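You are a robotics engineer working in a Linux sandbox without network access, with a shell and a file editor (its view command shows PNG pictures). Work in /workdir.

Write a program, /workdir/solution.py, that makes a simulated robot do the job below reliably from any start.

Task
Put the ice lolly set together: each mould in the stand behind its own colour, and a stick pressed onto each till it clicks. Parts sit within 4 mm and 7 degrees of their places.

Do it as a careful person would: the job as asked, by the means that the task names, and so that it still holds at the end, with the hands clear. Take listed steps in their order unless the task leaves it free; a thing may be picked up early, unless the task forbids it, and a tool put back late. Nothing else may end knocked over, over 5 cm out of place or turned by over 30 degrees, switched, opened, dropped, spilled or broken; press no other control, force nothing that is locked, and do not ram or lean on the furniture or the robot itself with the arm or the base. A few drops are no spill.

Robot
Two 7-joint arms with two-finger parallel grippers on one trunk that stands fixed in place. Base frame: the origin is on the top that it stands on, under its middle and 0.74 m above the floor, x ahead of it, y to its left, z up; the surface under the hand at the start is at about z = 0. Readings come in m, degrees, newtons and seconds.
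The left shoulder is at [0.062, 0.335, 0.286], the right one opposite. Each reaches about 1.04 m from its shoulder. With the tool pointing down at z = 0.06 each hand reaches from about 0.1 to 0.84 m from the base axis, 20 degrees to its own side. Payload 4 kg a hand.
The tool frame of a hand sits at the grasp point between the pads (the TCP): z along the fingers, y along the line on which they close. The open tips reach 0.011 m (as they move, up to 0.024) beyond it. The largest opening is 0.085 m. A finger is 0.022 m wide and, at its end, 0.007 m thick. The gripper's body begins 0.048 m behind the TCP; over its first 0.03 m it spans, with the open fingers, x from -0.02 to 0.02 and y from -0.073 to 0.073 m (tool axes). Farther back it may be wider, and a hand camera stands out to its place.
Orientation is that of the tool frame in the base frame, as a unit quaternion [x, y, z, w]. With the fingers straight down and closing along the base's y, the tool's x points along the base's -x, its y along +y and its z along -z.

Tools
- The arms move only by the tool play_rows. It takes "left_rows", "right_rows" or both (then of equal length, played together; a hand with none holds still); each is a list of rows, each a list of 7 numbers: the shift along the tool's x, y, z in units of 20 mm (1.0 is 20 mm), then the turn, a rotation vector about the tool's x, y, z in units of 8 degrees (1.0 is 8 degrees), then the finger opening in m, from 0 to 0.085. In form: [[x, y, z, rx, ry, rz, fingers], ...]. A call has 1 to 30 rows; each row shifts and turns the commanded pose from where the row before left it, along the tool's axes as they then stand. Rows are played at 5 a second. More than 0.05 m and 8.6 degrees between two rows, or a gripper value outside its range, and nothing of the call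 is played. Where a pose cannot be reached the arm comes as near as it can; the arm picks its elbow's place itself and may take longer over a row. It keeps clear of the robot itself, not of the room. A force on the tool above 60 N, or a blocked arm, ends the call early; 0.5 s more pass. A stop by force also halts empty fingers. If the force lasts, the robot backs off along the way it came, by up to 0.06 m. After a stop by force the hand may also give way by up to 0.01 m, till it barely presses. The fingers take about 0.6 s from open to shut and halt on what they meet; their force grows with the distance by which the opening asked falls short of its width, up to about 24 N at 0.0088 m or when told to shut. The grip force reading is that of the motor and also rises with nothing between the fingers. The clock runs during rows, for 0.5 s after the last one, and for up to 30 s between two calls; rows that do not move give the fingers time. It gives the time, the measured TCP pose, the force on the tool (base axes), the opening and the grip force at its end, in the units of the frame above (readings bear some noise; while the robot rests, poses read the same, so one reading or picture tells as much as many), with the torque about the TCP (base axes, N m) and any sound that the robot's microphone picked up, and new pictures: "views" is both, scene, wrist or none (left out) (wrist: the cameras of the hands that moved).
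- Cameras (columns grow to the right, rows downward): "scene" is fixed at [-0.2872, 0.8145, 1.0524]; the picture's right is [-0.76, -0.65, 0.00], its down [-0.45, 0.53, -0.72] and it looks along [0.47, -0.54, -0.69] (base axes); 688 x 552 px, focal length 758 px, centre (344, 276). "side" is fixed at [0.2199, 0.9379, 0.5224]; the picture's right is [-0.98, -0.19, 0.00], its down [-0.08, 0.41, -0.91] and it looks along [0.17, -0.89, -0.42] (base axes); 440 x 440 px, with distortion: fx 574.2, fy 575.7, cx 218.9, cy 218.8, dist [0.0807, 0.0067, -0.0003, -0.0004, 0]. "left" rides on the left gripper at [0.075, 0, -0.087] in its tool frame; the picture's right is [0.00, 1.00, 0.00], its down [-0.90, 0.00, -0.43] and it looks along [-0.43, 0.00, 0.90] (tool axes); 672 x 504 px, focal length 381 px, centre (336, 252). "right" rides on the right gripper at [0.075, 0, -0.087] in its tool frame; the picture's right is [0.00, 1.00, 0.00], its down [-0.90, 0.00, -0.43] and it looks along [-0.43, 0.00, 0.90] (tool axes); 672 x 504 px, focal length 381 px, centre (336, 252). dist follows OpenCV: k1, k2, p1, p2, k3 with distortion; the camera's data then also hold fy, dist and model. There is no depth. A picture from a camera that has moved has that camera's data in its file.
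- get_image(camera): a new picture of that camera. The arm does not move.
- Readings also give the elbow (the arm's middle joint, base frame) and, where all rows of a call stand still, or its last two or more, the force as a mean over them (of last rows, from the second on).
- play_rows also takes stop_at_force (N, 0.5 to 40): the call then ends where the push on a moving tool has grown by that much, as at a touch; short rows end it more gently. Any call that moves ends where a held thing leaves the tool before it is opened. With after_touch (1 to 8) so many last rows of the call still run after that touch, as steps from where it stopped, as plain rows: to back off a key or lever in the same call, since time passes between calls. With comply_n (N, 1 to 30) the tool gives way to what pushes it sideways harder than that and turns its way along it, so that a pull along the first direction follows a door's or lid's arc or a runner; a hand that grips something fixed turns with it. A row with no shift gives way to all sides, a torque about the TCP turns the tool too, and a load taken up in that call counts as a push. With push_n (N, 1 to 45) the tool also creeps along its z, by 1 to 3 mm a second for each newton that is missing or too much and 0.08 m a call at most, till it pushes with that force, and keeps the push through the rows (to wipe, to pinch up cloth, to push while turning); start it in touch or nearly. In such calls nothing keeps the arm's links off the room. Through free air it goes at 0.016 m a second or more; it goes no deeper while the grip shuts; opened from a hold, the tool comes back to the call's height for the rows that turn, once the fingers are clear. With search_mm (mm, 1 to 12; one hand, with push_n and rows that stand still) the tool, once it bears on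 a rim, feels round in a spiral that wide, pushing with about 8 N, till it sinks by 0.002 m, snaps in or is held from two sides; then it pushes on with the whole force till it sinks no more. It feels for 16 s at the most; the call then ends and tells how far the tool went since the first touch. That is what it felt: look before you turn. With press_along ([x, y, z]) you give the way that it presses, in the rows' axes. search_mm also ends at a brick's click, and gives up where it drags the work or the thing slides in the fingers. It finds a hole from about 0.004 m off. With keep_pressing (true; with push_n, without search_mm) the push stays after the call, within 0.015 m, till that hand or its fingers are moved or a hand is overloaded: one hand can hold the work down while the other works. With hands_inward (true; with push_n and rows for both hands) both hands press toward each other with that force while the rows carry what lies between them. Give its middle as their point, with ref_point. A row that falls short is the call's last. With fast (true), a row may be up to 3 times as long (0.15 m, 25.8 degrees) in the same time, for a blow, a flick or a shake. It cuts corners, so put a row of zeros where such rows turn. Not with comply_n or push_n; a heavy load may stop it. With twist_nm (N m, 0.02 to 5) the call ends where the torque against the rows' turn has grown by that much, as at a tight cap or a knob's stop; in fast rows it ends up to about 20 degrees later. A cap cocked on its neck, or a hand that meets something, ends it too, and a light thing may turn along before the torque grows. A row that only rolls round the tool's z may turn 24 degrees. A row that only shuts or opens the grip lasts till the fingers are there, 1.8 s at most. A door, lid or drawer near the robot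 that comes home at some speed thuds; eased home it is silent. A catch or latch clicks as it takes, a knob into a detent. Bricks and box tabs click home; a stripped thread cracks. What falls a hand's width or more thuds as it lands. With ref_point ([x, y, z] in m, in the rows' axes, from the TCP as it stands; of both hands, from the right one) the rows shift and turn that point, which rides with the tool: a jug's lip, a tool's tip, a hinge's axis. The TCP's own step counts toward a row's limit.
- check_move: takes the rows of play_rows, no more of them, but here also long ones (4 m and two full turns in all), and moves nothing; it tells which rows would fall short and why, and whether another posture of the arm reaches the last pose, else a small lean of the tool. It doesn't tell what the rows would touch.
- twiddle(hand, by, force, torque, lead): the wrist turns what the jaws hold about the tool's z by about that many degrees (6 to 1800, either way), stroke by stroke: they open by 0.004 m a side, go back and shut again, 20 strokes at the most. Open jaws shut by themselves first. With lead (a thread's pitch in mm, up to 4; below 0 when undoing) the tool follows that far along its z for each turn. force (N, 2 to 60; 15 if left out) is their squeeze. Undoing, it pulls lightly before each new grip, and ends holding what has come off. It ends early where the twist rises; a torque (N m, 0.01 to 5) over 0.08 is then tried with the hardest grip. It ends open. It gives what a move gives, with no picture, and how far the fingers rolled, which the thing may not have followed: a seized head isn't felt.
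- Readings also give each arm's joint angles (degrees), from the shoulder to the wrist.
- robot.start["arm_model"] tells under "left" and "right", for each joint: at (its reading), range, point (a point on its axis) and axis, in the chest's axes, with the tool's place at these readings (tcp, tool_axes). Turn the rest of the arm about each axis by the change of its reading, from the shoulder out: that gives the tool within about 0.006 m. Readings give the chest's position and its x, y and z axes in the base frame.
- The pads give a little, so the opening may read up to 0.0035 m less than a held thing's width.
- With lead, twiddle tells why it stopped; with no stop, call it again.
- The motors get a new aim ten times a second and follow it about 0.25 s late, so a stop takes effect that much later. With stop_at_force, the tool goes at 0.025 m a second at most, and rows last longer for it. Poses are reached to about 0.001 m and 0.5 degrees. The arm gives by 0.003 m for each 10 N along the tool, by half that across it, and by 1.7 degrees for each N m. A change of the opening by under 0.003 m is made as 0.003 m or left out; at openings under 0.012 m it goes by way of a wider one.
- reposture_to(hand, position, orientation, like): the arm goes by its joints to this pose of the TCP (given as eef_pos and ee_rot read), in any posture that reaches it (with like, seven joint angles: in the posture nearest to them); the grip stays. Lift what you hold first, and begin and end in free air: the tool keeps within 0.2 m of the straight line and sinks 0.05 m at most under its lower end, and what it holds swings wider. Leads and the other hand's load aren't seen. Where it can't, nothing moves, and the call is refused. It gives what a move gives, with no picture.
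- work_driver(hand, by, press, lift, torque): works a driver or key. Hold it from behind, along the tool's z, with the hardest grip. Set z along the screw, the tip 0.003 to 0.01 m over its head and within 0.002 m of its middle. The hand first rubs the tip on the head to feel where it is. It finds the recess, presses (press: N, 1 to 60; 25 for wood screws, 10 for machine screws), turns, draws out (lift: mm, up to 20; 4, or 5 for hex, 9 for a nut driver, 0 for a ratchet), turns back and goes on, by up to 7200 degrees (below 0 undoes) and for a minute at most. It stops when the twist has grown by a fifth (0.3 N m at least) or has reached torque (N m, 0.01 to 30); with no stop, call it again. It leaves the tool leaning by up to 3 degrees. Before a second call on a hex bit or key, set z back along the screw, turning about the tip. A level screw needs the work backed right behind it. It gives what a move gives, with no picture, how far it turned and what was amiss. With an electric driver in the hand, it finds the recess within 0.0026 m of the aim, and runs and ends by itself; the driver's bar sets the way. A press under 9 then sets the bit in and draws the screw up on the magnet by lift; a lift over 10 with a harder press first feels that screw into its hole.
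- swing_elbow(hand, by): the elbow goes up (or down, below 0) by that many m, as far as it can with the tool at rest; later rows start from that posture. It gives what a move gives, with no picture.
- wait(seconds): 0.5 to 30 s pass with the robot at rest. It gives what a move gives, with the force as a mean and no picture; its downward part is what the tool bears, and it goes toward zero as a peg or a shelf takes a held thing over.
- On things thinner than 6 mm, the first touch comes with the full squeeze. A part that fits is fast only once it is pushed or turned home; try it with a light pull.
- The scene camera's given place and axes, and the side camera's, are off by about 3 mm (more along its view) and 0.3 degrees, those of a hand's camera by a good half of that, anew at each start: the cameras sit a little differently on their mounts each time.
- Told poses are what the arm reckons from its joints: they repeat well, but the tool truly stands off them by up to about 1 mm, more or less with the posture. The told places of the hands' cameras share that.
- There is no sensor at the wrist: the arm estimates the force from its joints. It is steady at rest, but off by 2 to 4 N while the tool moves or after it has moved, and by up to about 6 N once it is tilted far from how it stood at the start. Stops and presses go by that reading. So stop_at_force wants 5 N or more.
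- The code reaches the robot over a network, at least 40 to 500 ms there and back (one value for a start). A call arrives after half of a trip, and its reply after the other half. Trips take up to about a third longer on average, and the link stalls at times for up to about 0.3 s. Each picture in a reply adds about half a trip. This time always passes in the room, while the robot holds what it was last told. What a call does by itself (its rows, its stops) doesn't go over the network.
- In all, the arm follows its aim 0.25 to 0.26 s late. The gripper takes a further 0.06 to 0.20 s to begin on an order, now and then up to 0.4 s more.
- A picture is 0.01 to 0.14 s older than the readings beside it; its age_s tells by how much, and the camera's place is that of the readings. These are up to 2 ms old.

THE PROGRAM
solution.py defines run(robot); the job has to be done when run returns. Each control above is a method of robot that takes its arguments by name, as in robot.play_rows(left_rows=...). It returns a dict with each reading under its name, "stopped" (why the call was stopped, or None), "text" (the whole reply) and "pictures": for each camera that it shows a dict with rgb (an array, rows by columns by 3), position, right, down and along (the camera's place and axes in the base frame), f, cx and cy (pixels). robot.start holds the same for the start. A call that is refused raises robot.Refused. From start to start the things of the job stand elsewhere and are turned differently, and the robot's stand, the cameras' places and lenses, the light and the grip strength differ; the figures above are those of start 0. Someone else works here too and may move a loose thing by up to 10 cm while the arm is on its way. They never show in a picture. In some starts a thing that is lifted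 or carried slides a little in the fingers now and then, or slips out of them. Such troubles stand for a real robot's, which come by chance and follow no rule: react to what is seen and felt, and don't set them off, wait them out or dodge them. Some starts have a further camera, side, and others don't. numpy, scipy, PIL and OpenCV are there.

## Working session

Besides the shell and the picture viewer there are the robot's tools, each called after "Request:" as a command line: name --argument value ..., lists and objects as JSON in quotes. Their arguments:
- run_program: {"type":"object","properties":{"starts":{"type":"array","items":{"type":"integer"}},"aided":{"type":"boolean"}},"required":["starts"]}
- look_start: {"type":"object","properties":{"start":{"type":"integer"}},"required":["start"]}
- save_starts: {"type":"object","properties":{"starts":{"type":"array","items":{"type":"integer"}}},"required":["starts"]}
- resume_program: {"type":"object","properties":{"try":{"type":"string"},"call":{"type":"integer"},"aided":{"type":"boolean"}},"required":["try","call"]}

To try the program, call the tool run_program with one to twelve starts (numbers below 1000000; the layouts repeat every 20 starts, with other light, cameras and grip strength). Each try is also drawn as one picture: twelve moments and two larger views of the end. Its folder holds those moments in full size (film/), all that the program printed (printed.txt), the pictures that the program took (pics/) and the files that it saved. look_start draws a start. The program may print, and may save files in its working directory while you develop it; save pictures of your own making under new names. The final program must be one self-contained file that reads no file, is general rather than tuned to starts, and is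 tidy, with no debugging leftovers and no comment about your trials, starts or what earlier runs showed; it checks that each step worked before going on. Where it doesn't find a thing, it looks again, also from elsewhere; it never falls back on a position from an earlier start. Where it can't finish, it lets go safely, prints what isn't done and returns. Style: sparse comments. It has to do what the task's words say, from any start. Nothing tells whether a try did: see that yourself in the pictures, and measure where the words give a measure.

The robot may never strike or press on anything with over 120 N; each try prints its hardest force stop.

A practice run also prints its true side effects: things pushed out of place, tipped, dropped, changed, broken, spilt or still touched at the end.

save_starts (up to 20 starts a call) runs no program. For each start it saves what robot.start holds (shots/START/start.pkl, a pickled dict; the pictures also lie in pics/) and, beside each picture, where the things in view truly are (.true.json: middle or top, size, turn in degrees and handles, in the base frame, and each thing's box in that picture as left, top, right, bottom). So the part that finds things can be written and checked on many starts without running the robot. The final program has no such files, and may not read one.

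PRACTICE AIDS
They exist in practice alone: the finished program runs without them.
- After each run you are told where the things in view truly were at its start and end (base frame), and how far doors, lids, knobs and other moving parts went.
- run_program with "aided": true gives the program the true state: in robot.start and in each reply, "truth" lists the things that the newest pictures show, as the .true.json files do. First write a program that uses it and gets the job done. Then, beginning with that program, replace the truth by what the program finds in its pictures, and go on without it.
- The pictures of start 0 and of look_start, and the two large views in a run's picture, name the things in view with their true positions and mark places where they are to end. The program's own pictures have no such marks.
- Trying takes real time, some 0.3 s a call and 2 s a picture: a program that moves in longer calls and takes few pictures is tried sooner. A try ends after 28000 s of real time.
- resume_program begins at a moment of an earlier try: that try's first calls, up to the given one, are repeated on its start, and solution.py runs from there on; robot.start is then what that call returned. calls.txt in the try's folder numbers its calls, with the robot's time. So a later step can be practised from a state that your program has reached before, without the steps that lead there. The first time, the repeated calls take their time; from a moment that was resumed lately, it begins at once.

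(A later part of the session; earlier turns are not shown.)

```bash
cd /workdir && cat src/a_geom.py src/b_vision.py
```

```text
"""Puts an ice lolly set together: moulds into the stand by colour, then a stick pressed onto each."""
import copy
import itertools
from collections import Counter
from contextlib import suppress
from functools import lru_cache

import cv2
import numpy as np
from scipy.spatial import ConvexHull
from scipy.spatial.transform import Rotation

UP = np.array([0.0, 0.0, 1.0])
DOWN = np.diag([-1.0, 1.0, -1.0])
COLOURS = ('red', 'yellow', 'green', 'purple')


# ---------------------------------------------------------------- geometry

def turn(axis, degrees):
    return Rotation.from_euler(axis, degrees, degrees=True).as_matrix()


def spin(vector):
    return Rotation.from_rotvec(vector).as_matrix()


def rotvec(matrix):
    return Rotation.from_matrix(matrix).as_rotvec()


def wrap(degrees, period=360.0):
    return (degrees + period / 2) % period - period / 2


def norm(v):
    return np.linalg.norm(v, axis=-1)


def unit(v):
    return v / np.maximum(norm(v), 1e-12)[..., None]


def ramp(value, low, high):
    return np.clip((value - low) / (high - low), 0, 1)


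def grid(*axes):
    return np.stack(np.meshgrid(*axes, indexing='ij'), -1).reshape(-1, len(axes))


class Pose:
    def __init__(self, pos=(0, 0, 0), rot=np.eye(3)):
        self.pos, self.rot = np.array(pos, float), np.array(rot, float)

    def __matmul__(self, other):
        return Pose(self.rot @ other.pos + self.pos, self.rot @ other.rot)

    def __call__(self, points):
        return np.asarray(points) @ self.rot.T + self.pos

    def local(self, points):
        return (np.asarray(points) - self.pos) @ self.rot

    def inv(self):
        return Pose(-self.pos @ self.rot, self.rot.T)

    def shifted(self, by):
        return Pose(self.pos + by, self.rot)

    def raised(self, by):
        return self.shifted(by * UP)

    @property
    def yaw(self):
        return np.degrees(np.arctan2(self.rot[1, 0] - self.rot[0, 1], self.rot[0, 0] + self.rot[1, 1]))

    @property
    def tilt(self):
        return np.degrees(np.arccos(np.clip(self.rot[2, 2], -1, 1)))


FLIPS = (Pose(), Pose(rot=turn('z', 180)))


def same_pose(first, second, metres, degrees):
    cosine = np.trace(first.rot.T @ second.rot) / 2 - 0.5
    return norm(first.pos - second.pos) < metres and cosine > np.cos(np.radians(degrees))


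def alike(first, second, metres, degrees):
    """All things here look the same after half a turn."""
    return any(same_pose(first, second @ flip, metres, degrees) for flip in FLIPS)


def outline(dx, dy, z, radius=0.0, x=0.0, y=0.0):
    """Corners of a level, rounded rectangle."""
    arc = np.radians([0, 30, 60, 90] if radius else [0])
    return [(x + sx * (dx / 2 - radius + radius * np.cos(a)), y + sy * (dy / 2 - radius + radius * np.sin(a)), z)
            for sx, sy in ((1, 1), (-1, 1), (-1, -1), (1, -1)) for a in (arc if sx * sy > 0 else arc[::-1])]


class Solid:
    """Convex hull of some corners."""

    def __init__(self, corners):
        corners = np.array(corners, float)
        self.hull = ConvexHull(corners)
        self.corners = corners[self.hull.vertices]
        planes = np.unique(self.hull.equations.round(6), axis=0)
        self.normals, self.offsets = planes[:, :3], planes[:, 3]
        self.centre = (corners.min(0) + corners.max(0)) / 2
        self.radius = norm(corners - self.centre).max()
        self.wire = np.vstack([np.linspace(a, b, 8) for a, b, _, _ in self.edges()])

    def distance(self, points):
        return (points @ self.normals.T + self.offsets).max(-1)

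    def hides(self, eye, points, margin):
        """Whether the lines of sight pass through the solid, grown by the margin."""
        rays = points - eye
        hidden = np.zeros(len(points), bool)
        near = norm(np.cross(unit(rays), self.centre - eye)) < self.radius + 2 * abs(margin)
        if near.any():
            outside = self.normals @ eye + self.offsets - margin
            slope = rays[near] @ self.normals.T
            reach = -outside / np.where(np.abs(slope) < 1e-12, 1e-12, slope)
            enter = np.where(slope <= -1e-12, reach, 0).max(1)
            hidden[near] = enter < np.where(slope > -1e-12, reach, 1).min(1).clip(max=1)
        return hidden

    def edges(self):
        hull = self.hull
        for i, corners in enumerate(hull.simplices):
            for k, j in enumerate(hull.neighbors[i]):
                first, second = hull.equations[i, :3], hull.equations[j, :3]
                if j > i and first @ second < 0.9999:
                    yield *hull.points[np.delete(corners, k)], first, second

    def skin(self, step):
        points = []
        for a, b, c in self.hull.points[self.hull.simplices]:
            n = int(max(norm(b - a), norm(c - a), norm(c - b)) / step * 1.5) + 1
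            w = grid(np.arange(n + 1), np.arange(n + 1))
            points.append(a + w[w.sum(1) <= n] / n @ np.array([b - a, c - a]))
        points = np.vstack([self.corners, *points])
        kept = np.unique(np.floor(points / step), axis=0, return_index=True)[1]
        return points[np.union1d(kept, np.arange(len(self.corners)))]


def block(dx, dy, z0, z1, radius=0.0, x=0.0, y=0.0):
    return Solid(outline(dx, dy, z0, radius, x, y) + outline(dx, dy, z1, radius, x, y))


class Shape:
    """Solids, with sample points on their edges, on level outlines drawn on them and inside them."""

    def __init__(self, solids, drawn=(), step=0.003, covered=()):
        self.solids = [*solids, *covered]
        self.corners = np.vstack([s.corners for s in self.solids])
        self.radius = norm(self.corners).max()
        edges = [(*edge, False) for solid in solids for edge in solid.edges()]
        for loop in map(np.array, drawn):
            edges += [(a, b, UP, UP, True) for a, b in zip(loop, np.roll(loop, -1, 0))]
        rows = []
        for a, b, first, second, is_drawn in edges:
            n = max(1, round(norm(b - a) / step))
            sharp = is_drawn or first @ second < 0.6
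            rows += [(*(a + (b - a) * (i + 0.5) / n), *(b - a) / n, *first, *second, sharp) for i in range(n)]
        rows = np.array(rows)
        self.points, self.spans, self.first, self.second = np.split(rows[:, :12], 4, axis=1)
        self.sharp = rows[:, 12] > 0
        self.skin = np.vstack([s.skin(2 * step) for s in self.solids])
        self.core = np.vstack([s.centre + (s.skin(2 * step) - s.centre) * np.maximum(1 - 0.003 / np.ptp(s.corners, axis=0), 0.5)
                               for s in solids])

    def distance(self, points):
        return np.min([s.distance(points) for s in self.solids], axis=0)


# Parts have their origin in their middle, z up, x across their narrow side; furniture has it on its foot.
RIM = 0.044
MOULD = Shape([Solid(outline(0.028, 0.043, RIM, 0.006) + outline(0.0216, 0.0366, -0.041, 0.006)
                     + outline(0.019, 0.034, -0.044, 0.005))], [outline(0.024, 0.039, RIM, 0.004)])
CAP = 0.013
STICK = Shape([
    block(0.0346, 0.0496, CAP - 0.003, CAP, 0.007),
    Solid([(x * sx, y * sy, z) for x, y in ((0.0173, 0.022), (0.0145, 0.0248))
           for sx in (-1, 1) for sy in (-1, 1) for z in (CAP - 0.01, CAP - 0.003)]),
    Solid(outline(0.012, 0.018, CAP) + outline(0.012, 0.024, 0.04) + outline(0.012, 0.016, 0.049)),
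    Solid(outline(0.004, 0.016, CAP - 0.003) + outline(0.004, 0.016, -0.041) + outline(0.004, 0.006, -0.049))])
SOCKETS = (np.arange(4) - 1.5) * 0.0544
PLATE, SOCKET_TOP, TAB_Y = 0.005, 0.046, -0.0345
STAND = Shape([block(0.23, 0.09, 0, PLATE)] + [block(0.0345, 0.0495, PLATE, SOCKET_TOP, x=x) for x in SOCKETS],
              step=0.005)
TUBES = (np.arange(4) - 1.5) * 0.0467
REST = Shape([block(0.12, 0.19, 0, PLATE)], step=0.005, covered=[block(0.027, 0.015, PLATE, 0.063, y=y) for y in TUBES])
BOARD_TOP = 0.008
BOARD = Shape([block(0.3, 0.8, 0, BOARD_TOP, 0.02)], step=0.02)
TABLE = Shape([block(0.68, 1.18, -0.02, 0, x=0.04)], step=1)
POST = Shape([block(0.11, 0.11, 0, 0.5, 0.05)], step=0.03)
BALL = Shape([block(0.024, 0.024, -0.012, 0.012, 0.01)])
HOUSING = Shape([block(0.042, 0.036, -0.128, -0.08, x=0.087), block(0.042, 0.036, -0.125, -0.075, x=-0.06),
                 block(0.055, 0.095, -0.185, -0.145, x=0.06), block(0.094, 0.094, -0.35, -0.09, 0.046)], step=0.008)


def tip_reach(opening):
    return np.sqrt(0.0575 ** 2 - (opening / 2 - 0.0057) ** 2) - 0.0339


def pad_solids(opening, inner, outer):
    tip = tip_reach(opening)
    face = [(x, z) for x, z, _ in outline(0.022, 0.0368, 0, 0.0042, y=tip - 0.0184) if z > tip - 0.01]
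    face += [(-0.011, tip - 0.0368), (0.011, tip - 0.0368)]
    return [Solid([(x, side * (opening / 2 + y), z) for x, z in face for y in (inner, outer)]) for side in (-1, 1)]


@lru_cache(maxsize=None)
def gripper_shape(millimetres):
    opening = millimetres / 1000
    half, tip = opening / 2, tip_reach(opening)

    def both(depth, section, x=0.0):
        return [Solid([(x + dx, side * y, z) for dx in (-depth, depth) for y, z in section]) for side in (-1, 1)]

    def finger(*section):
        return [(half + dy, tip + dz) for dy, dz in section]

    return Shape(pad_solids(opening, 0, 0.007)
                 + both(0.0075, finger((0.007, -0.004), (0.0105, -0.006), (0.0145, -0.018), (0.015, -0.04), (0.002, -0.04)))
                 + both(0.0185, finger((0.0015, -0.042), (0.007, -0.037), (0.014, -0.041)) + [(0.021, -0.08), (0.005, -0.08)])
                 + both(0.0135, finger((0.01, -0.042), (0.029, -0.046), (0.032, -0.053))
                        + [(0.069 + 0.1 * half, -0.058 - 0.7 * half), (0.06, -0.09), (0.01, -0.09)])
                 + [block(0.075, 0.075, -0.09, -0.063, 0.03)], step=0.004)


class Thing:
    def __init__(self, shape, pose, colour):
        self.shape, self.pose, self.colour = shape, pose, colour

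    def at(self, pose):
        return Thing(self.shape, pose, self.colour)

    def distance(self, points):
        return self.shape.distance(self.pose.local(points))

    def hides(self, eye, points, margin):
        eye, points = self.pose.local(eye), self.pose.local(points)
        return np.any([s.hides(eye, points, margin) for s in self.shape.solids], axis=0)

    @property
    def top(self):
        return self.pose(self.shape.corners)[:, 2].max()

    @property
    def foot(self):
        return self.pose(self.shape.corners)[:, 2].min()



def gap(movers, things, enough=0.03):
    """Least distance from the movers to the things, up to what is enough."""
    points, least = np.vstack([mover.pose(mover.shape.skin) for mover in movers]), enough
    for thing in things:
        corners = thing.pose(thing.shape.corners)
        near = points[((points > corners.min(0) - enough) & (points < corners.max(0) + enough)).all(1)]
        if len(near):
            least = min(least, thing.distance(near).min())
    return least

# ---------------------------------------------------------------- seeing

HUES = {'red': (-4, 14, 8, 0.42), 'yellow': (54, 12, 6, 0.62),
        'green': (122, 28, 12, 0.33), 'purple': (268, 28, 12, 0.3)}
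AREA = (0.26, 0.55)


def colour_maps(rgb):
    """For each colour, how well each pixel matches it, from 0 to 1."""
    hue, sat, val = cv2.split(cv2.cvtColor(cv2.GaussianBlur(rgb, (0, 0), 0.6) / 255, cv2.COLOR_RGB2HSV))

    def band(centre, half, soft, least):
        return ramp(-np.abs(wrap(hue - centre)), -half - soft, -half) * ramp(sat, least - 0.08, least + 0.08)

    lit, bright = ramp(val, 0.03, 0.09), ramp(val, 0.1, 0.2)
    hollow = np.maximum(1 - bright, band(35, 15, 8, 0.82))
    maps = {'white': ramp(-sat, -0.3, -0.18) * ramp(val, 0.16, 0.3), 'black': ramp(-sat * val, -0.2, -0.1),
            'teal': band(184, 16, 10, 0.24) * bright}
    for colour, (*hues, least) in HUES.items():
        maps[colour], maps['pale ' + colour] = band(*hues, least) * lit, band(*hues, 0.2) * lit
        beside = cv2.dilate(cv2.blur(maps[colour], (3, 3)), np.ones((31, 31), np.uint8))
        maps['whole ' + colour] = np.maximum(maps[colour], 0.7 * hollow * beside)
    wood = band(40, 18, 8, 0.22) * (1 - hollow) * (1 - maps['yellow'])
    maps['light'], maps['ground'] = np.minimum(wood + maps['white'], 1), np.maximum(wood, maps['teal'])
    return maps


class View:
    """One picture with its camera, and the things that ride in front of it."""

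    def __init__(self, picture, camera, riders):
        self.rgb = picture['rgb'].astype(np.float32)
        self.camera, self.riders = camera, riders
        self.f, self.middle = picture['f'], np.array([picture['cx'], picture['cy']]) - 0.5
        self.size = np.array(self.rgb.shape[1::-1])
        smooth = cv2.GaussianBlur(self.rgb, (0, 0), 0.7)
        self.slopes = [cv2.Scharr(smooth, cv2.CV_32F, dx, 1 - dx, scale=1 / 32) for dx in (1, 0)]
        self.maps = colour_maps(self.rgb)

    def without_loads(self):
        view = copy.copy(self)
        view.riders = [thing for thing in self.riders if thing.colour == 'black']
        return view

    def project(self, points):
        p = self.camera.local(points)
        return self.middle + self.f * p[..., :2] / np.maximum(p[..., 2:], 1e-3)

    def covers(self, pixels, border=2):
        return ((pixels > border) & (pixels < self.size - 1 - border)).all(-1)

    def pick(self, image, pixels):
        u, v = np.moveaxis(np.clip(np.rint(pixels), 0, self.size - 1).astype(int), -1, 0)
        return image[v, u]

    def sees(self, points, others, margin=0.0005):
        clear = self.covers(self.project(points))
        for thing in [*self.riders, *others]:
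            if thing.shape not in (TABLE, BOARD):
                clear[clear] = ~thing.hides(self.camera.pos, points[clear], margin)
        return clear

    def mask(self, things, grow=0):
        mask = np.zeros(self.rgb.shape[:2], np.uint8)
        for thing in things:
            for solid in thing.shape.solids:
                wire = thing.pose(solid.wire)
                wire = wire[self.camera.local(wire)[:, 2] > 0.01]
                if len(wire):
                    cv2.fillConvexPoly(mask, cv2.convexHull(np.rint(self.project(wire)).astype(np.int32)), 1)
        return cv2.dilate(mask, np.ones((2 * grow + 1,) * 2, np.uint8)) > 0

    def sample(self, image, thing, others):
        core = thing.pose(thing.shape.core)
        return self.pick(image, self.project(core[self.sees(core, others)]))

    def lacks(self, thing, others):
        seen = self.sample(self.whole(thing.colour), thing, others)
        return len(seen) > 100 and seen.mean() < 0.15

    def tint(self, white, others):
        """The colour cast, as a white thing shows it."""
        seen = self.sample(self.rgb, white, others) + 1
        seen = seen[self.sample(self.maps['white'], white, others) > 0.3]
        if len(seen) < 100:
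            return np.ones(3)
        bright = seen[seen.sum(1) >= np.median(seen.sum(1))]
        return np.median(bright / bright.mean(1, keepdims=True), axis=0)

    def whole(self, colour):
        return self.maps.get('whole ' + colour, self.maps[colour])

    def clues(self, colour, others):
        """For each pixel, how much it speaks for or against a further thing of this colour."""
        match, ground = self.whole(colour), self.maps['ground']
        surface, kin = (BOARD, 'white') if colour == 'light' else (TABLE, colour)
        explained = self.mask([t for t in others if t.colour in (kin, 'print')], 3)
        explained |= ~self.mask([t for t in others if t.shape is surface])
        covered = self.mask([t for t in others if t.colour not in ('ground', 'teal', 'print')], 1)
        against = (1 - match) * np.where(covered, 0.3 * ground, 0.4 + 1.2 * ground)
        clues = cv2.GaussianBlur(np.float32(match * np.where(explained, 0.15, 1) - against), (0, 0), 1.5)
        clues[self.mask(self.riders, 2)] = clues[[0, -1]] = clues[:, [0, -1]] = 0
        return clues

    def edges(self, thing, others, spread):
        """For each visible edge point: how it moves with the pose, and the picture's edges near it."""
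        shape, pose = thing.shape, thing.pose
        sight = pose.local(self.camera.pos) - shape.points
        first, second = (sight * shape.first).sum(1) > 0, (sight * shape.second).sum(1) > 0
        i = np.flatnonzero((first != second) | (first & second & shape.sharp))
        i = i[self.sees(pose(shape.points[i]), others)]
        i = i[~thing.hides(self.camera.pos, pose(shape.points[i]), -0.0003)]
        if not len(i):
            return None
        points, contour = pose(shape.points[i]), (first != second)[i]
        pixels = self.project(points)
        tangent = self.project(pose(shape.points[i] + shape.spans[i])) - pixels
        weight = np.minimum(norm(tangent), 8) * np.where(contour, 1, 0.7)
        tangent = unit(tangent)
        normal = tangent[:, ::-1] * [1, -1]
        outward = self.project(pose(shape.points[i] + 0.001 * (shape.first[i] + shape.second[i]))) - pixels
        normal *= np.where((normal * outward).sum(1) < 0, -1, 1)[:, None]
        p = self.camera.local(points)
        move = self.f / p[:, 2:] * np.c_[normal, -(normal * p[:, :2]).sum(1) / p[:, 2]] @ self.camera.rot.T
        gain = np.c_[move, np.cross(points - pose.pos, move)] @ spread

        reach = int(np.clip(np.percentile(norm(gain), 90) + 4, 4, 60))
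        steps = np.arange(-reach, reach + 1)
        line = pixels[:, None] + steps[:, None] * normal[:, None]
        slope = np.zeros((2, *line.shape[:2], 3), np.float32)
        for side in (-1.2, 0, 1.2):
            at = (line + side * tangent[:, None]).astype(np.float32)
            slope += [cv2.remap(s, at, None, cv2.INTER_LINEAR) / 3 for s in self.slopes]
        across, along = (norm(slope[0] * d[:, None, :1] + slope[1] * d[:, None, 1:]) for d in (normal, tangent))
        before, here, after = across[:, :-2], across[:, 1:-1], across[:, 2:]
        place = steps[1:-1] + 0.5 * (after - before) / np.maximum(2 * here - before - after, 1e-6)
        clean = np.maximum(here - 1.5 * along[:, 1:-1] - 1, 0)
        strength = clean / (clean + 7) * ((here >= before) & (here > after))
        inner, outer = (self.pick(self.maps[thing.colour], line[:, 1:-1] + d * normal[:, None]) for d in (-2.5, 2.5))
        if thing.colour in COLOURS:
            inner = np.maximum(inner, 0.6 * self.pick(self.maps['white'], line[:, 1:-1] - 1.5 * normal[:, None]))
        strength *= np.where(contour[:, None], 0.25 + inner * (0.75 - 0.2 * outer), 0.6 + 0.4 * np.maximum(inner, outer))
        best = np.argsort(-strength * np.exp(-0.5 * (steps[1:-1] / reach) ** 2), axis=1)[:, :6]
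        return gain, weight, np.take_along_axis(place, best, 1), np.take_along_axis(strength, best, 1)


def freedom(shift, degrees, axes=np.eye(3)):
    """Directions in which a pose is unsure, each scaled by how far."""
    scale = np.r_[np.broadcast_to(shift, 3), np.radians(np.broadcast_to(degrees, 3))]
    return (np.kron(np.eye(2), axes) * scale)[:, scale > 0]


def level(shift, degrees):
    return freedom((shift, shift, 0), (0, 0, degrees))


def align(gain, weight, place, strength, starts):
    """The change of pose that puts most model edges on picture edges, annealed from many starts."""
    size = gain.shape[1]
    guesses = np.random.default_rng(0).uniform(-1, 1, (starts, size))
    guesses[0] = 0
    outer = (gain[:, :, None] * gain[:, None]).reshape(len(gain), -1)
    widest = max(1.0, np.percentile(norm(gain), 75) / starts ** (1 / size) / 1.2)
    for width in np.r_[np.geomspace(widest, 0.8, 7), 0.8, 0.8]:
        pull = strength * np.exp(-0.5 * ((place - (guesses @ gain.T)[..., None]) / width) ** 2)
        target, pull = place[np.arange(len(gain)), pull.argmax(2)], pull.max(2) * weight
        keep = np.argsort(2 * (guesses ** 2).sum(1) - pull.sum(1))[:max(1, int(len(guesses) * 0.55))]
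        lhs = (pull[keep] @ outer).reshape(-1, size, size) + 4 * width ** 2 * np.eye(size)
        guesses = np.linalg.solve(lhs, ((pull * target)[keep] @ gain)[..., None])[..., 0]
    return guesses[0]


def gather(thing, views, others, spread):
    found = [edges for view in views if (edges := view.edges(thing, others, spread))]
    return [np.concatenate(column) for column in zip(*found)]


def fit(thing, views, others, spread, starts=100):
    for scale, count in ((1, starts), (0.3, starts // 5 + 1), (0.15, 1)):
        edges = gather(thing, views, others, spread * scale)
        if not edges:
            break
        change = spread * scale @ align(*edges, count)
        thing = thing.at(Pose(thing.pose.pos + change[:3], spin(change[3:]) @ thing.pose.rot))
    return thing


def support(thing, views, others):
    """Share of the thing's visible edges that the pictures bear out; little counts as none."""
    edges = gather(thing, views, others, level(1e-4, 0))
    if not edges:
        return 0.0
    _, weight, place, strength = edges
    return weight @ (strength * np.exp(-0.5 * (place / 1.1) ** 2)).max(1) / (weight.sum() + 30)


def fill(thing, views, others):
    """Share of the thing's visible surface that has its colour."""
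    seen = np.concatenate([view.sample(view.whole(thing.colour), thing, others) for view in views])
    return seen.sum() / (len(seen) + 5)


def trust(thing, views, others):
    return support(thing, views, others) * ramp(fill(thing, views, others), 0.15, 0.5)


def scan(shape, clues, rots, centre, reach, step, count=1):
    """For each rotation, the poses near the centre that cover the most clues; best first."""
    core = np.random.default_rng(0).permutation(shape.core)[:150]
    cells = np.rint(np.einsum('rij,pj->rpi', rots, core) / step).astype(int)
    steps = np.ceil(np.broadcast_to(reach, 3) / step).astype(int)
    low, high = cells.min((0, 1)) - steps, cells.max((0, 1)) + steps + 1
    points = centre + step * grid(*map(np.arange, low, high))
    field = np.where(points[:, 2] < -step, -5, sum(view.pick(image, view.project(points)) for view, image in clues))
    strides = np.cumprod([1, *(high - low)[:0:-1]])[::-1]
    moves = grid(*(np.arange(-n, n + 1) for n in steps))
    found = []
    for rot, cell in zip(rots, cells):
        scores = field[((cell - low) @ strides)[:, None] + moves @ strides].mean(0)
        for left in range(count)[::-1]:
            best = moves[scores.argmax()]
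            found.append((scores.max(), Pose(centre + step * best, rot)))
            if left:
                scores[step * norm(moves - best) < 0.055] = 0
    return [pose for score, pose in sorted(found, key=lambda entry: -entry[0]) if score > 0]


def distinct(poses, count):
    kept = []
    for pose in poses:
        if len(kept) < count and not any(alike(pose, other, 0.015, 25) for other in kept):
            kept.append(pose)
    return kept


def best_fit(shape, colour, poses, views, others, spread):
    fits = [fit(Thing(shape, pose, colour), views, others, spread) for pose in poses]
    return max([(trust(thing, views, others), thing) for thing in fits], key=lambda entry: entry[0], default=(0, None))


def find_upright(shape, colour, centre, reach, views, others):
    clues = [(view, view.clues(colour, others)) for view in views]
    rots = [turn('z', yaw) for yaw in range(0, 180, 6 if shape.radius > 0.1 else 15)]
    poses = scan(shape, clues, rots, centre, np.r_[reach, 0], 0.005)
    return best_fit(shape, colour, distinct(poses, 4), views, others, level(shape.radius / 6, 12))


ANY_WAY_UP = [turn('ZYZ', (heading, tilt, roll)) for tilt in range(0, 181, 18) for roll in range(0, 180, 30)
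              for heading in np.linspace(0, 360, max(1, round(20 * np.sin(np.radians(tilt)))), endpoint=False)]


LOOK_ALIKES = [Pose(rot=turn('XZ', (flip, roll))) for flip in (0, 180) for roll in (0, 90)]


def find_fallen(shape, colour, middle, views, others):
    clues = [(view, view.clues(colour, others)) for view in views]
    best = 0, None
    for spot in scan(BALL, clues, [np.eye(3)], middle + 0.07 * UP, (*AREA, 0.06), 0.008, count=3):
        poses = distinct(scan(shape, clues, ANY_WAY_UP, spot.pos, 0.028, 0.004), 14)
        for _ in range(2):
            found = best_fit(shape, colour, poses, views, others, freedom(0.006, 14))
            best = max(best, found, key=lambda entry: entry[0])
            poses = [found[1].pose @ other for other in LOOK_ALIKES] if found[1] else []
        if best[0] > 0.4:
            break
    return best


def patch(views, colour, z, beyond=-np.inf):
    """Points of the largest patch of a colour on a level plane."""
    xs, ys = np.arange(0, 0.7, 0.004), np.arange(-0.7, 0.8, 0.004)
    points = grid(xs, ys, [z])
    match = np.max([view.pick(view.maps[colour], pixels) * view.covers(pixels)
                    for view in views for pixels in [view.project(points)]], axis=0)
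    mask = np.uint8((match > 0.5) & (points[:, 0] > beyond)).reshape(len(xs), -1)
    labels = cv2.connectedComponents(cv2.morphologyEx(mask, cv2.MORPH_OPEN, np.ones((2, 2), np.uint8)))[1].ravel()
    return points[labels == np.bincount(labels, labels > 0).argmax(), :2] if labels.any() else points[:0, :2]


def find_board(views):
    points = patch(views, 'teal', BOARD_TOP)
    if len(points) < 8000:
        return None
    middle, _, angle = cv2.minAreaRect(np.float32(points))
    board = Thing(BOARD, Pose((*middle, 0), turn('z', wrap(angle, 90))), 'teal')
    return fit(board, views, [], level(0.015, 2))


def find_leaflet(views, board):
    """The wedge that the leaflet fills; unseen, it is taken to stand all along the board's far edge."""
    edge = board.pose.pos[0] + 0.15
    points = patch(views, 'white', 0, edge - 0.01)
    foot = points[points[:, 0] < points[:, 0].min(initial=1) + 0.025]
    if len(foot) < 60:
        foot = np.array([(edge, -0.6), (edge, 0.7)])
    x, (low, high) = foot[:, 0].min(), np.percentile(foot[:, 1], (0, 100))
    wedge = [(dx, y, z) for y in (min(low, high - 0.42), max(high, low + 0.42))
             for dx, z in ((0, 0), (0.14, 0.27), (0.21, 0))]
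    return Thing(Shape([Solid(wedge)], step=0.03), Pose((x, 0, 0)), 'print')


def read_tabs(stand, views, others):
    """The stand turned so that its tabs are in front, and their colours in order; None if in doubt."""
    readings = []
    for flip in FLIPS:
        pose, votes = stand.pose @ flip, np.zeros((4, 4))
        for k, x in enumerate(SOCKETS):
            points = pose(grid(x + np.linspace(-0.008, 0.008, 7), TAB_Y + np.linspace(-0.004, 0.004, 5), [PLATE + 0.001]))
            for view in views:
                pixels = view.project(points[view.sees(points, [stand, *others], 0.0003)])
                votes[k] += [view.pick(view.maps['pale ' + colour], pixels).sum() / len(points) for colour in COLOURS]
        readings += [(np.sqrt(votes[range(4), order]).sum(), flip, order) for order in itertools.permutations(range(4))]
    (best, flip, order), (second, _, _) = sorted(readings, key=lambda entry: -entry[0])[:2]
    if best < 2.5 or best - second < 0.8:
        return None
    return stand.at(stand.pose @ flip), [COLOURS[i] for i in order]
```

```bash
cd /workdir && cat src/c_hand.py
```

```text
# ---------------------------------------------------------------- moving

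class Trouble(Exception):
    """A step did not go as planned."""


OPEN = 0.085
MOUNT = Pose((0.0751, 0, -0.0878), turn('ZX', (90, -25.44)))
PADS = Shape(pad_solids(0.0853, 0, 0.0015) + pad_solids(0.0853, 0.0015, 0.0067), step=0.0015)


def pointing_down(position, yaw):
    return Pose(position, turn('z', yaw) @ DOWN)


def lean(tool):
    return 180 - tool.tilt


def backed(tool, by):
    return tool.shifted(-by * tool.rot[:, 2])


def glide(start, end, step, rounds=0):
    """Poses on the straight line to the end, turning about the vertical by the short way plus whole rounds."""
    yaws = [Pose(rot=pose.rot @ DOWN).yaw for pose in (start, end)]
    first, last = (rotvec(DOWN @ turn('z', -yaw) @ pose.rot) for yaw, pose in zip(yaws, (start, end)))
    twist = wrap(yaws[1] - yaws[0]) + 360 * rounds
    count = int(max(norm(end.pos - start.pos) / step, (abs(twist) + np.degrees(norm(last - first))) / 8.4)) + 1
    return [Pose(start.pos + t * (end.pos - start.pos),
                 turn('z', yaws[0] + t * twist) @ DOWN @ spin(first + t * (last - first)))
            for t in np.arange(1, count + 1) / count]


def gripper(tool, opening):
    return [Thing(gripper_shape(round(opening * 1000)), tool, 'black'), Thing(HOUSING, tool, 'black')]


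class Hand:
    def __init__(self, robot, side, reading):
        self.robot, self.side, self.reading = robot, side, reading
        self.outward = 1 if side == 'left' else -1
        self.shoulder = np.add(reading['chest position'], [*reading['arm_model'][side]['point'][0][:2], 0])
        self.home = pointing_down((0.34, 0.46 * self.outward, 0.35), 180)
        self.aside = pointing_down((0.24, 0.62 * self.outward, 0.37), 180 + 45 * self.outward)
        self.opening, self.heard = OPEN, ''
        self.mount, self.view, self.tint = None, None, np.ones(3)
        self.load, self.load_width = None, 0.0

    @property
    def tool(self):
        return Pose(self.reading[self.side + '_eef_pos'], Rotation.from_quat(self.reading[self.side + '_ee_rot']).as_matrix())

    @property
    def width(self):
        return self.reading[self.side + '_width']

    @property
    def angles(self):
        return self.reading[self.side + '_joint angles']

    @property
    def wound(self):
        return abs(self.angles[2]) > 40

    def carried(self, tool):
        return [self.load.at(tool @ self.load.pose)] if self.load else []

    def body(self, tool):
        return gripper(tool, self.width if self.load else self.opening) + self.carried(tool)

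    def joints(self, tool):
        """Distance from shoulder to wrist, and the three wrist angles with the elbow up."""
        x, y, z = tool.rot.T
        line = tool.pos - 0.3095 * z - self.shoulder
        reach, hinge = norm(line), unit(np.cross(UP, line))
        bend = np.arccos(np.clip((reach ** 2 + 0.314 ** 2 - 0.42 ** 2) / (2 * reach * 0.314), -1, 1))
        forearm = (np.cos(bend) * line + np.sin(bend) * np.cross(hinge, line)) / reach
        axis = np.cross(forearm, z)
        return reach, *np.degrees([np.arctan2(np.cross(hinge, axis) @ forearm, hinge @ axis),
                                   np.arccos(np.clip(forearm @ z, -1, 1)), np.arctan2(-self.outward * axis @ x, -axis @ y)])

    def strain(self, tool, slack=0):
        """How awkward a pose is for the arm; infinite beyond its limits."""
        reach, twist, bend, roll = self.joints(tool)
        if not (0.27 - slack / 2000 < reach < 0.69 + slack / 500 and 20 - slack / 2 < bend < 110 + slack / 3
                and abs(twist) < 110 + 2 * slack and abs(roll) < 150 + 2 * slack):
            return np.inf
        return (roll / 150) ** 4 + (twist / 110) ** 2 + ramp(-bend, -28, -20) / 2 + ramp(reach, 0.58, 0.69) / 2

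    def can_follow(self, path):
        rolls = np.unwrap([self.joints(tool)[3] for tool in (self.tool, *path)], period=360)
        rolls += 360 * round((self.angles[6] - rolls[0]) / 360)
        return (np.abs(rolls).max() < max(165, abs(rolls[0]) + 10)
                and all(self.strain(tool, 15) < np.inf for tool in path[::2]))

    def rows(self, path):
        steps = (before.inv() @ after for before, after in zip([self.tool, *path], path))
        return [[*map(float, np.r_[step.pos / 0.02, np.degrees(rotvec(step.rot)) / 8]), self.opening] for step in steps]

    def follow(self, path, **options):
        """Moves along the path; tells whether it was stopped."""
        rows = self.rows(path)
        for i in range(0, len(rows), 30):
            reply = self.robot.play_rows(**{self.side + '_rows': rows[i:i + 30]}, views='none', **options)
            self.reading.update(reply)
            self.heard += str(reply.get('heard', ''))
            if self.load and (self.width < 0.6 * self.load_width or 'left the tool' in str(reply['stopped'])):
                self.load, self.opening = None, 0.03
                raise Trouble('a part slipped out of the fingers')
            if reply['stopped']:
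                return True
        return False

    def go(self, path):
        goal = path[-1]
        for _ in range(2):
            if self.follow([*path, goal]) or not same_pose(self.tool, goal, 0.03, 8):
                break
            if same_pose(self.tool, goal, 0.005, 3):
                return
            path = glide(self.tool, goal, 0.02)
        raise Trouble(f'the {self.side} hand did not get where it was sent')

    def shift(self, tool, step=0.02):
        self.go(glide(self.tool, tool, step))

    def feel(self, tool, force=7):
        """Creeps toward the pose; tells whether it touched something."""
        return self.follow(glide(self.tool, tool, 0.004), stop_at_force=force)

    def press(self, force, **options):
        self.follow([self.tool] * 5, push_n=force, press_along=[*map(float, -self.tool.rot[2])], **options)

    def set_fingers(self, opening):
        self.opening = float(min(opening, OPEN))
        self.follow([self.tool])

    def release(self):
        self.load = None
        self.set_fingers(self.width + 0.016)

    def unwind(self, tool):
        """Goes to the pose by its joints, into the plain posture with the elbow up."""
        self.reading.update(self.robot.reposture_to(
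            hand=self.side, position=tool.pos.tolist(), like=[-25, 0, 0, 100, 0, 80, 25],
            orientation=Rotation.from_matrix(tool.rot).as_quat().tolist()))

    def picture(self):
        picture = self.robot.get_image(camera=self.side)['pictures'][self.side]
        if self.mount is None:
            pads = fit(Thing(PADS, Pose(), 'black'), [View(picture, MOUNT, [])], [], freedom(0.005, 0))
            self.mount = MOUNT.shifted(-pads.pose.pos)
        return {**picture, 'rgb': np.minimum(picture['rgb'] / self.tint, 255)}

    def balance(self, white, others):
        if self.view:
            self.view, self.tint = None, np.clip(self.tint * self.view.tint(white, others), 0.88, 1.12)


class Grasp:
    """A tool pose in a part's frame."""

    def __init__(self, heading, width, z, angle, overshoot, flip, cost):
        rot = turn('ZY', (heading, angle)) @ DOWN @ flip.rot
        self.pose = Pose(z * UP + (overshoot - tip_reach(width)) * rot[:, 2], rot)
        self.width, self.cost, self.from_top = width, cost, abs(angle) <= 30


def list_grasps(*kinds):
    return [Grasp(heading, width, z, sign * angle, overshoot, flip, cost + 0.3 * depth)
            for heading, width, z, angles, overshoots, cost in kinds for flip in FLIPS for angle in angles
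            for sign in ((1, -1) if angle else (1,)) for depth, overshoot in enumerate(overshoots)]


# Closing direction, width there, height on the part, angles from its top, how far the tips pass its axis, cost.
TOP, SIDE = (0, 10, 20, 30), (60, 75, 90, 105, 120, 135)
GRASPS = {
    MOULD: list_grasps((90, 0.028, 0.03, TOP, (0.017, 0.008), 0), (0, 0.043, 0.03, TOP, (0.017, 0.008), 0.4),
                       *((heading, width + 0.075 * z, z, SIDE, (0.014, 0.009, 0.004), cost)
                         for heading, width in ((90, 0.0255), (0, 0.0405))
                         for z, cost in ((-0.02, 2), (-0.033, 2.3), (-0.008, 2.3), (0.015, 5), (0.035, 5.3)))),
    STICK: list_grasps((90, 0.012, 0.033, TOP, (0.0172, 0.0135), 0),
                       (0, 0.0496, 0.003, SIDE, (0.013, 0.007), 2), (90, 0.0346, 0.003, SIDE, (0.017, 0.009), 2),
                       (0, 0.016, -0.024, SIDE, (0.01, 0.005), 2.7), (90, 0.004, -0.024, SIDE, (0.012, 0.005), 3),
                       (90, 0.012, 0.035, SIDE, (0.01, 0.004), 5), (0, 0.024, 0.038, SIDE, (0.008, 0.003), 5.5))}


def takeovers(load, width):
    """The grasps from the top that are left for a second hand on a held part, with their costs."""
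    costs = {}
    for grasp in GRASPS[load.shape]:
        if grasp.from_top and lean(tool := load.pose @ grasp.pose) < 165:
            room = min(gap(gripper(backed(tool, by), grasp.width + 0.022), gripper(Pose(), width)) for by in (0, 0.03))
            if room > 0.004:
                costs[grasp] = grasp.cost + 1.5 * ramp(-room, -0.015, -0.004) + ramp(grasp.pose.rot[2, 2], -1, -0.85)
    return costs
```

```bash
cd /workdir && sed -n 1,270p src/d_job.py
```

```text
# ---------------------------------------------------------------- the job

TRUSTED, CERTAIN = 0.24, 0.3
MOULD_SEAT, STICK_SEAT, TUBE_SEAT = PLATE + RIM, 0.035, 0.055
OVERVIEW = ((0.38, 0.29, 180), (0.38, -0.25, 180), (0.36, 0.07, 180), (0.36, -0.04, 180))
WIDE_VIEW = ((0.3, 0.45, 270), (0.3, -0.4, 90), (0.44, 0.2, 60), (0.44, -0.2, 300),
             (0.27, 0.12, 200), (0.27, -0.12, 160), (0.42, 0.5, 180), (0.42, -0.48, 180))


class Job:
    def __init__(self, robot):
        self.robot, reading = robot, dict(robot.start)
        self.hands = [Hand(robot, side, reading) for side in ('left', 'right')]
        self.posts = [Thing(POST, Pose(at * [1, 1, 0]), 'white') for at in (UP, *(hand.shoulder for hand in self.hands))]
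        self.table = self.board = self.leaflet = self.stand = self.rest = self.order = None
        self.parts, self.pressed, self.failures = [], Counter(), Counter()

    def other(self, hand):
        return self.hands[hand is self.hands[0]]

    def things(self, *but):
        known = (self.table, self.board, self.leaflet, self.stand, self.rest, *self.posts, *self.parts)
        return [thing for thing in known if thing and thing not in but]

    def socket(self, colour):
        return self.stand.pose @ Pose((SOCKETS[self.order.index(colour)], 0, MOULD_SEAT))

    def tubes(self):
        return [self.rest.pose @ Pose((0, y, TUBE_SEAT), turn('z', 90)) for y in TUBES] if self.rest else []

    def seated(self, colour):
        return next((part for part in self.parts if self.order and part.colour == colour
                     and alike(part.pose, self.socket(colour), 0.004, 7)), None)

    def capped(self, colour):
        """The stick that sits on this mould, if it has clicked or has twice been pressed home."""
        mould = self.pressed[colour] >= 2 and self.seated(colour)
        return next((part for part in self.parts if mould and part.shape is STICK
                     and alike(part.pose, mould.pose.raised(STICK_SEAT), 0.007, 7)), None)

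    def undone(self):
        return ([f'the {colour} mould is not in the stand' for colour in COLOURS if not self.seated(colour)]
                + [f'no stick is pressed onto the {colour} mould' for colour in COLOURS if not self.capped(colour)])

    # ---- getting about

    def route(self, hand, goal):
        """Up, across above whatever is in the way, and down."""
        start, other = hand.tool, self.other(hand)
        things = self.things() + other.body(other.tool)
        low, high = sorted((start.pos[2], goal.pos[2]))
        for z in np.r_[high:0.45:0.015, high - 0.04:low:-0.04]:
            first, last = (end.raised(max(z - end.pos[2], 0)) for end in (start, goal))
            for rounds in (0, 1, -1):
                across, down = glide(first, last, 0.035, rounds), glide(last, goal, 0.025)
                if len(across) > 45 or not hand.can_follow(across + down):
                    continue
                if (all(gap(hand.body(tool), things) > 0.012 for tool in [first, *glide(first, last, 0.02, rounds)])
                        and all(gap(hand.body(tool), things) > 0.003 for tool in down)):
                    return [*glide(start, first, 0.025), first, *across, last, *down]
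        raise Trouble(f'the {hand.side} hand has no clear way')

    def travel(self, hand, goal):
        other = self.other(hand)
        if hand.wound and not hand.load:
            self.park(hand)
        if norm((other.home.pos - goal.pos)[:2]) < 0.3:
            self.park(other, other.aside)
        elif abs(other.tool.pos[1] - goal.pos[1]) < 0.28:
            self.park(other)
        hand.go(self.route(hand, goal))

    def park(self, hand, place=None):
        place = place or hand.home
        if not same_pose(hand.tool, place, 0.01, 5):
            try:
                hand.go(self.route(hand, place))
            except Trouble:
                hand.follow(glide(hand.tool, hand.tool.raised(0.38 - hand.tool.pos[2]), 0.025))
        if hand.tool.pos[2] > 0.3 and (hand.wound or not same_pose(hand.tool, place, 0.01, 5)):
            hand.unwind(place)

    # ---- looking

    def look(self, hand):
        other = self.other(hand)
        riders = gripper(hand.tool, hand.width)[:1] + hand.carried(hand.tool) + other.body(other.tool)
        picture = hand.picture()
        hand.view = View(picture, hand.tool @ hand.mount, riders)
        return hand.view

    def look_from(self, tools):
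        views = []
        for tool in tools:
            hand = min(self.hands, key=lambda h: h.strain(tool) + norm(tool.pos - h.shoulder) * 5 + 3 * bool(h.load))
            if hand.strain(tool) < np.inf:
                hand.opening = hand.opening if hand.load else OPEN
                with suppress(Trouble):
                    self.travel(hand, tool)
                    views.append(self.look(hand))
        return views

    def look_around(self, spot):
        heading = np.degrees(np.arctan2(*(spot - min((h.shoulder for h in self.hands), key=lambda s: norm(s - spot)))[1::-1]))
        tools = []
        for yaw in heading + np.array([60, 180, 300]):
            tool = pointing_down((*spot[:2], 0.21), yaw) @ Pose((0.045, 0, 0))
            tools.append(next((t for t in map(tool.raised, (0, 0.04, 0.08, 0.12))
                               if gap(gripper(t, OPEN), self.things()) > 0.02
                               and min(h.strain(t) for h in self.hands) < np.inf), None))
        return self.look_from(filter(None, tools))

    def confirm(self, thing, views, spread):
        """The thing as the pictures show it near its supposed place, or None."""
        score, seen = best_fit(thing.shape, thing.colour, [thing.pose], views, self.things(thing), spread)
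        return seen if score > TRUSTED else None

    def refresh(self, thing, view, spread):
        seen = self.confirm(thing, [view], spread)
        if not seen:
            raise Trouble('a thing is not where it was')
        thing.pose = seen.pose

    def measure_load(self, hand, view):
        """Finds where the part now sits between the fingers; it is taken as turned only if that is plain to see."""
        tool, held, views = hand.tool, hand.carried(hand.tool)[0], [view.without_loads()]
        starts = [held.pose.shifted(dx * tool.rot[:, 0]) for dx in (0, -0.012, 0.012)]
        slid, turned = (best_fit(held.shape, held.colour, starts, views, [], freedom((0.008, 0.001, 0.008), degrees, tool.rot))
                        for degrees in (0, (4, 15, 4)))
        score, seen = turned if turned[0] > slid[0] + 0.14 else slid
        if score < TRUSTED:
            raise Trouble('the held part is not seen in the fingers')
        hand.load = seen.at(tool.inv() @ seen.pose)

    def find_furniture(self, known, shape, colour, views):
        others = [thing for thing in self.things(known) if thing not in self.parts]
        _, found = find_upright(shape, colour, self.board.pose.raised(BOARD_TOP).pos, (0.14, 0.39), views, others)
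        poses = [thing.pose for thing in (known, found) if thing]
        score, seen = best_fit(shape, colour, poses, views, self.things(known), level(0.003, 2))
        return seen if score > TRUSTED else None

    def find_stand(self, views):
        """Keeps the colours as they were read, as long as the stand stays put."""
        known, self.stand = self.stand, self.find_furniture(self.stand, STAND, 'white', views)
        flips = [flip for flip in FLIPS if known and self.stand and same_pose(self.stand.pose @ flip, known.pose, 0.02, 15)]
        if flips:
            self.stand.pose = self.stand.pose @ flips[0]
        else:
            self.order = None

    def find_seated(self, views, expected):
        """Adds the sticks in the rest, and the moulds and sticks in the stand."""
        sockets = [self.stand.pose @ Pose((x, 0, MOULD_SEAT)) for x in SOCKETS] if self.stand else []
        for pose in self.tubes() + [socket.raised(STICK_SEAT) for socket in sockets]:
            score, stick = best_fit(STICK, 'white', [pose], views, self.things(), freedom(0.0025, (0, 0, 3)))
            if score > CERTAIN:
                self.parts.append(stick)
        covered = [stick.pose.raised(-STICK_SEAT) for stick in self.parts]
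        for socket in sockets:
            shares = {c: fill(Thing(MOULD, socket, c), views, self.things()) for c in COLOURS}
            mould = Thing(MOULD, socket, max(shares, key=shares.get))
            hints = covered + [part.pose for part in expected if part.colour == mould.colour]
            if not any(alike(pose, socket, 0.007, 10) for pose in hints):
                mould = self.confirm(mould, views, level(0.002, 2))
            if mould and shares[mould.colour] > 0.25 and mould.colour in self.missing():
                self.parts.append(mould)

    def missing(self):
        wanted = Counter([*COLOURS, *['white'] * 4])
        wanted.subtract(part.colour for part in self.parts + [hand.load for hand in self.hands if hand.load])
        return list(wanted.elements())

    def recognise(self, views):
        """Works out where everything is; returns the places that are worth a closer look."""
        self.board = self.board or views and find_board(views)
        if not (self.board and views):
            return []
        self.table = Thing(TABLE, self.board.pose, 'ground')
        self.leaflet = self.leaflet or find_leaflet(views, self.board)
        self.find_stand(views)
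        self.rest = self.find_furniture(self.rest, REST, 'light', views)
        expected = [mould for mould in map(self.seated, COLOURS) if mould]
        middle, self.parts, spots = self.board.pose, [], []
        self.find_seated(views, expected)
        for colour in self.missing():
            if colour in COLOURS:
                score, part = find_upright(MOULD, colour, middle.raised(BOARD_TOP + RIM).pos, AREA, views, self.things())
                self.parts += [part] if score > CERTAIN else []
        for colour in self.missing():
            score, part = find_fallen(MOULD if colour in COLOURS else STICK, colour, middle.pos, views, self.things())
            spots += [part.pose.pos] if part else []
            if score > TRUSTED:
                self.parts.append(part)
            elif colour == 'white':
                break
        tabs = self.stand and read_tabs(self.stand, views, self.things(self.stand))
        self.stand, self.order = tabs or (self.stand, self.order)
        return spots + ([self.stand.pose.pos] if self.stand and not self.order else [])

    def survey(self):
        views = self.look_from(pointing_down((x, y, 0.34), yaw) for x, y, yaw in OVERVIEW)
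        visited, wide = [], [pointing_down((x, y, 0.36), yaw) for x, y, yaw in WIDE_VIEW]
        for _ in range(5):
            spots = [spot for spot in self.recognise(views) if all(norm(spot - old) > 0.05 for old in visited)]
            if spots:
                visited.append(spots[0])
                views += self.look_around(spots[0])
            elif wide and (self.missing() or not self.order):
                views, wide = views + self.look_from(wide), []
            else:
                break
        if not self.order:
            raise Trouble('the stand and its colours were not found')
        for hand in self.hands:
            hand.balance(self.stand, self.things(self.stand))

    # ---- planning

    def base_for(self, part):
        """The thing that this part goes into."""
        if part.shape is MOULD:
            return self.stand
        free = [colour for colour in self.order if self.seated(colour) and not self.capped(colour)]
        mouths = {self.seated(colour): self.socket(colour).raised(RIM + 0.004).pos for colour in free}
        blocked = {mould: min((p.distance(mouth[None])[0] for p in self.parts if p not in (part, mould)), default=1) < 0.008
                   for mould, mouth in mouths.items()}
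        return min(mouths, key=lambda mould: (blocked[mould], norm(mouths[mould] - part.pose.pos) > 0.03), default=None)

    def seat(self, part, base):
        return self.socket(part.colour) if base is self.stand else base.pose.raised(STICK_SEAT)

    def placing(self, hand, part, grasp, width):
        """The easier of the two tool poses that seat a part held like this, with its cost."""
        base, best = self.base_for(part), (np.inf, None)
        for flip in FLIPS if base else ():
            tool = self.seat(part, base) @ flip @ grasp
            cost = max(hand.strain(tool), hand.strain(tool.raised(0.1)))
            if cost < best[0] and lean(tool) < 42 and gap(gripper(tool, width + 0.016), self.things(part, base)) > 0.002:
                best = cost, tool
        return best

    def seat_is_free(self, part):
        base = self.base_for(part)
        loose = [p for p in self.parts if p not in (part, base)]
        return base and all(gap([part.at(self.seat(part, base).raised(z))], loose) > 0.001 for z in (0.01, 0.05))

    def room(self, part, grasp, opening):
        """Clearance of the fingers on their way to this grasp and as they shut."""
        tool, others = part.pose @ grasp.pose, self.things(part)
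        if gap(gripper(tool, grasp.width + 0.008), [part]) < 0.0015:
            return 0.0
        return min(gap(gripper(tool, grasp.width), others),
                   *(gap(gripper(backed(tool, by), opening), others) for by in (0, 0.025, 0.055)))

    def plan_pick(self, part):
        options = [(grasp.cost + 1.2 * (lean(tool) / 40) ** 1.5 + hand.strain(tool) + 2 * norm(tool.pos - hand.shoulder)
                    + self.failures[hand, grasp], hand, grasp)
                   for grasp in GRASPS[part.shape] if lean(tool := part.pose @ grasp.pose) < 48 for hand in self.hands]
        best = np.inf, None
        for cost, hand, grasp in sorted(options, key=lambda option: option[0]):
            if cost >= best[0]:
                break
            if hand.strain(backed(part.pose @ grasp.pose, 0.055)) == np.inf:
                continue
            for spare, extra in ((0.022, 0), (0.011, 0.4)):
                room = self.room(part, grasp, grasp.width + spare)
                total = cost + extra + 0.6 * ramp(-room, -0.006, -0.002) if room > 0.002 else np.inf
                if total < best[0] and grasp.from_top:
```

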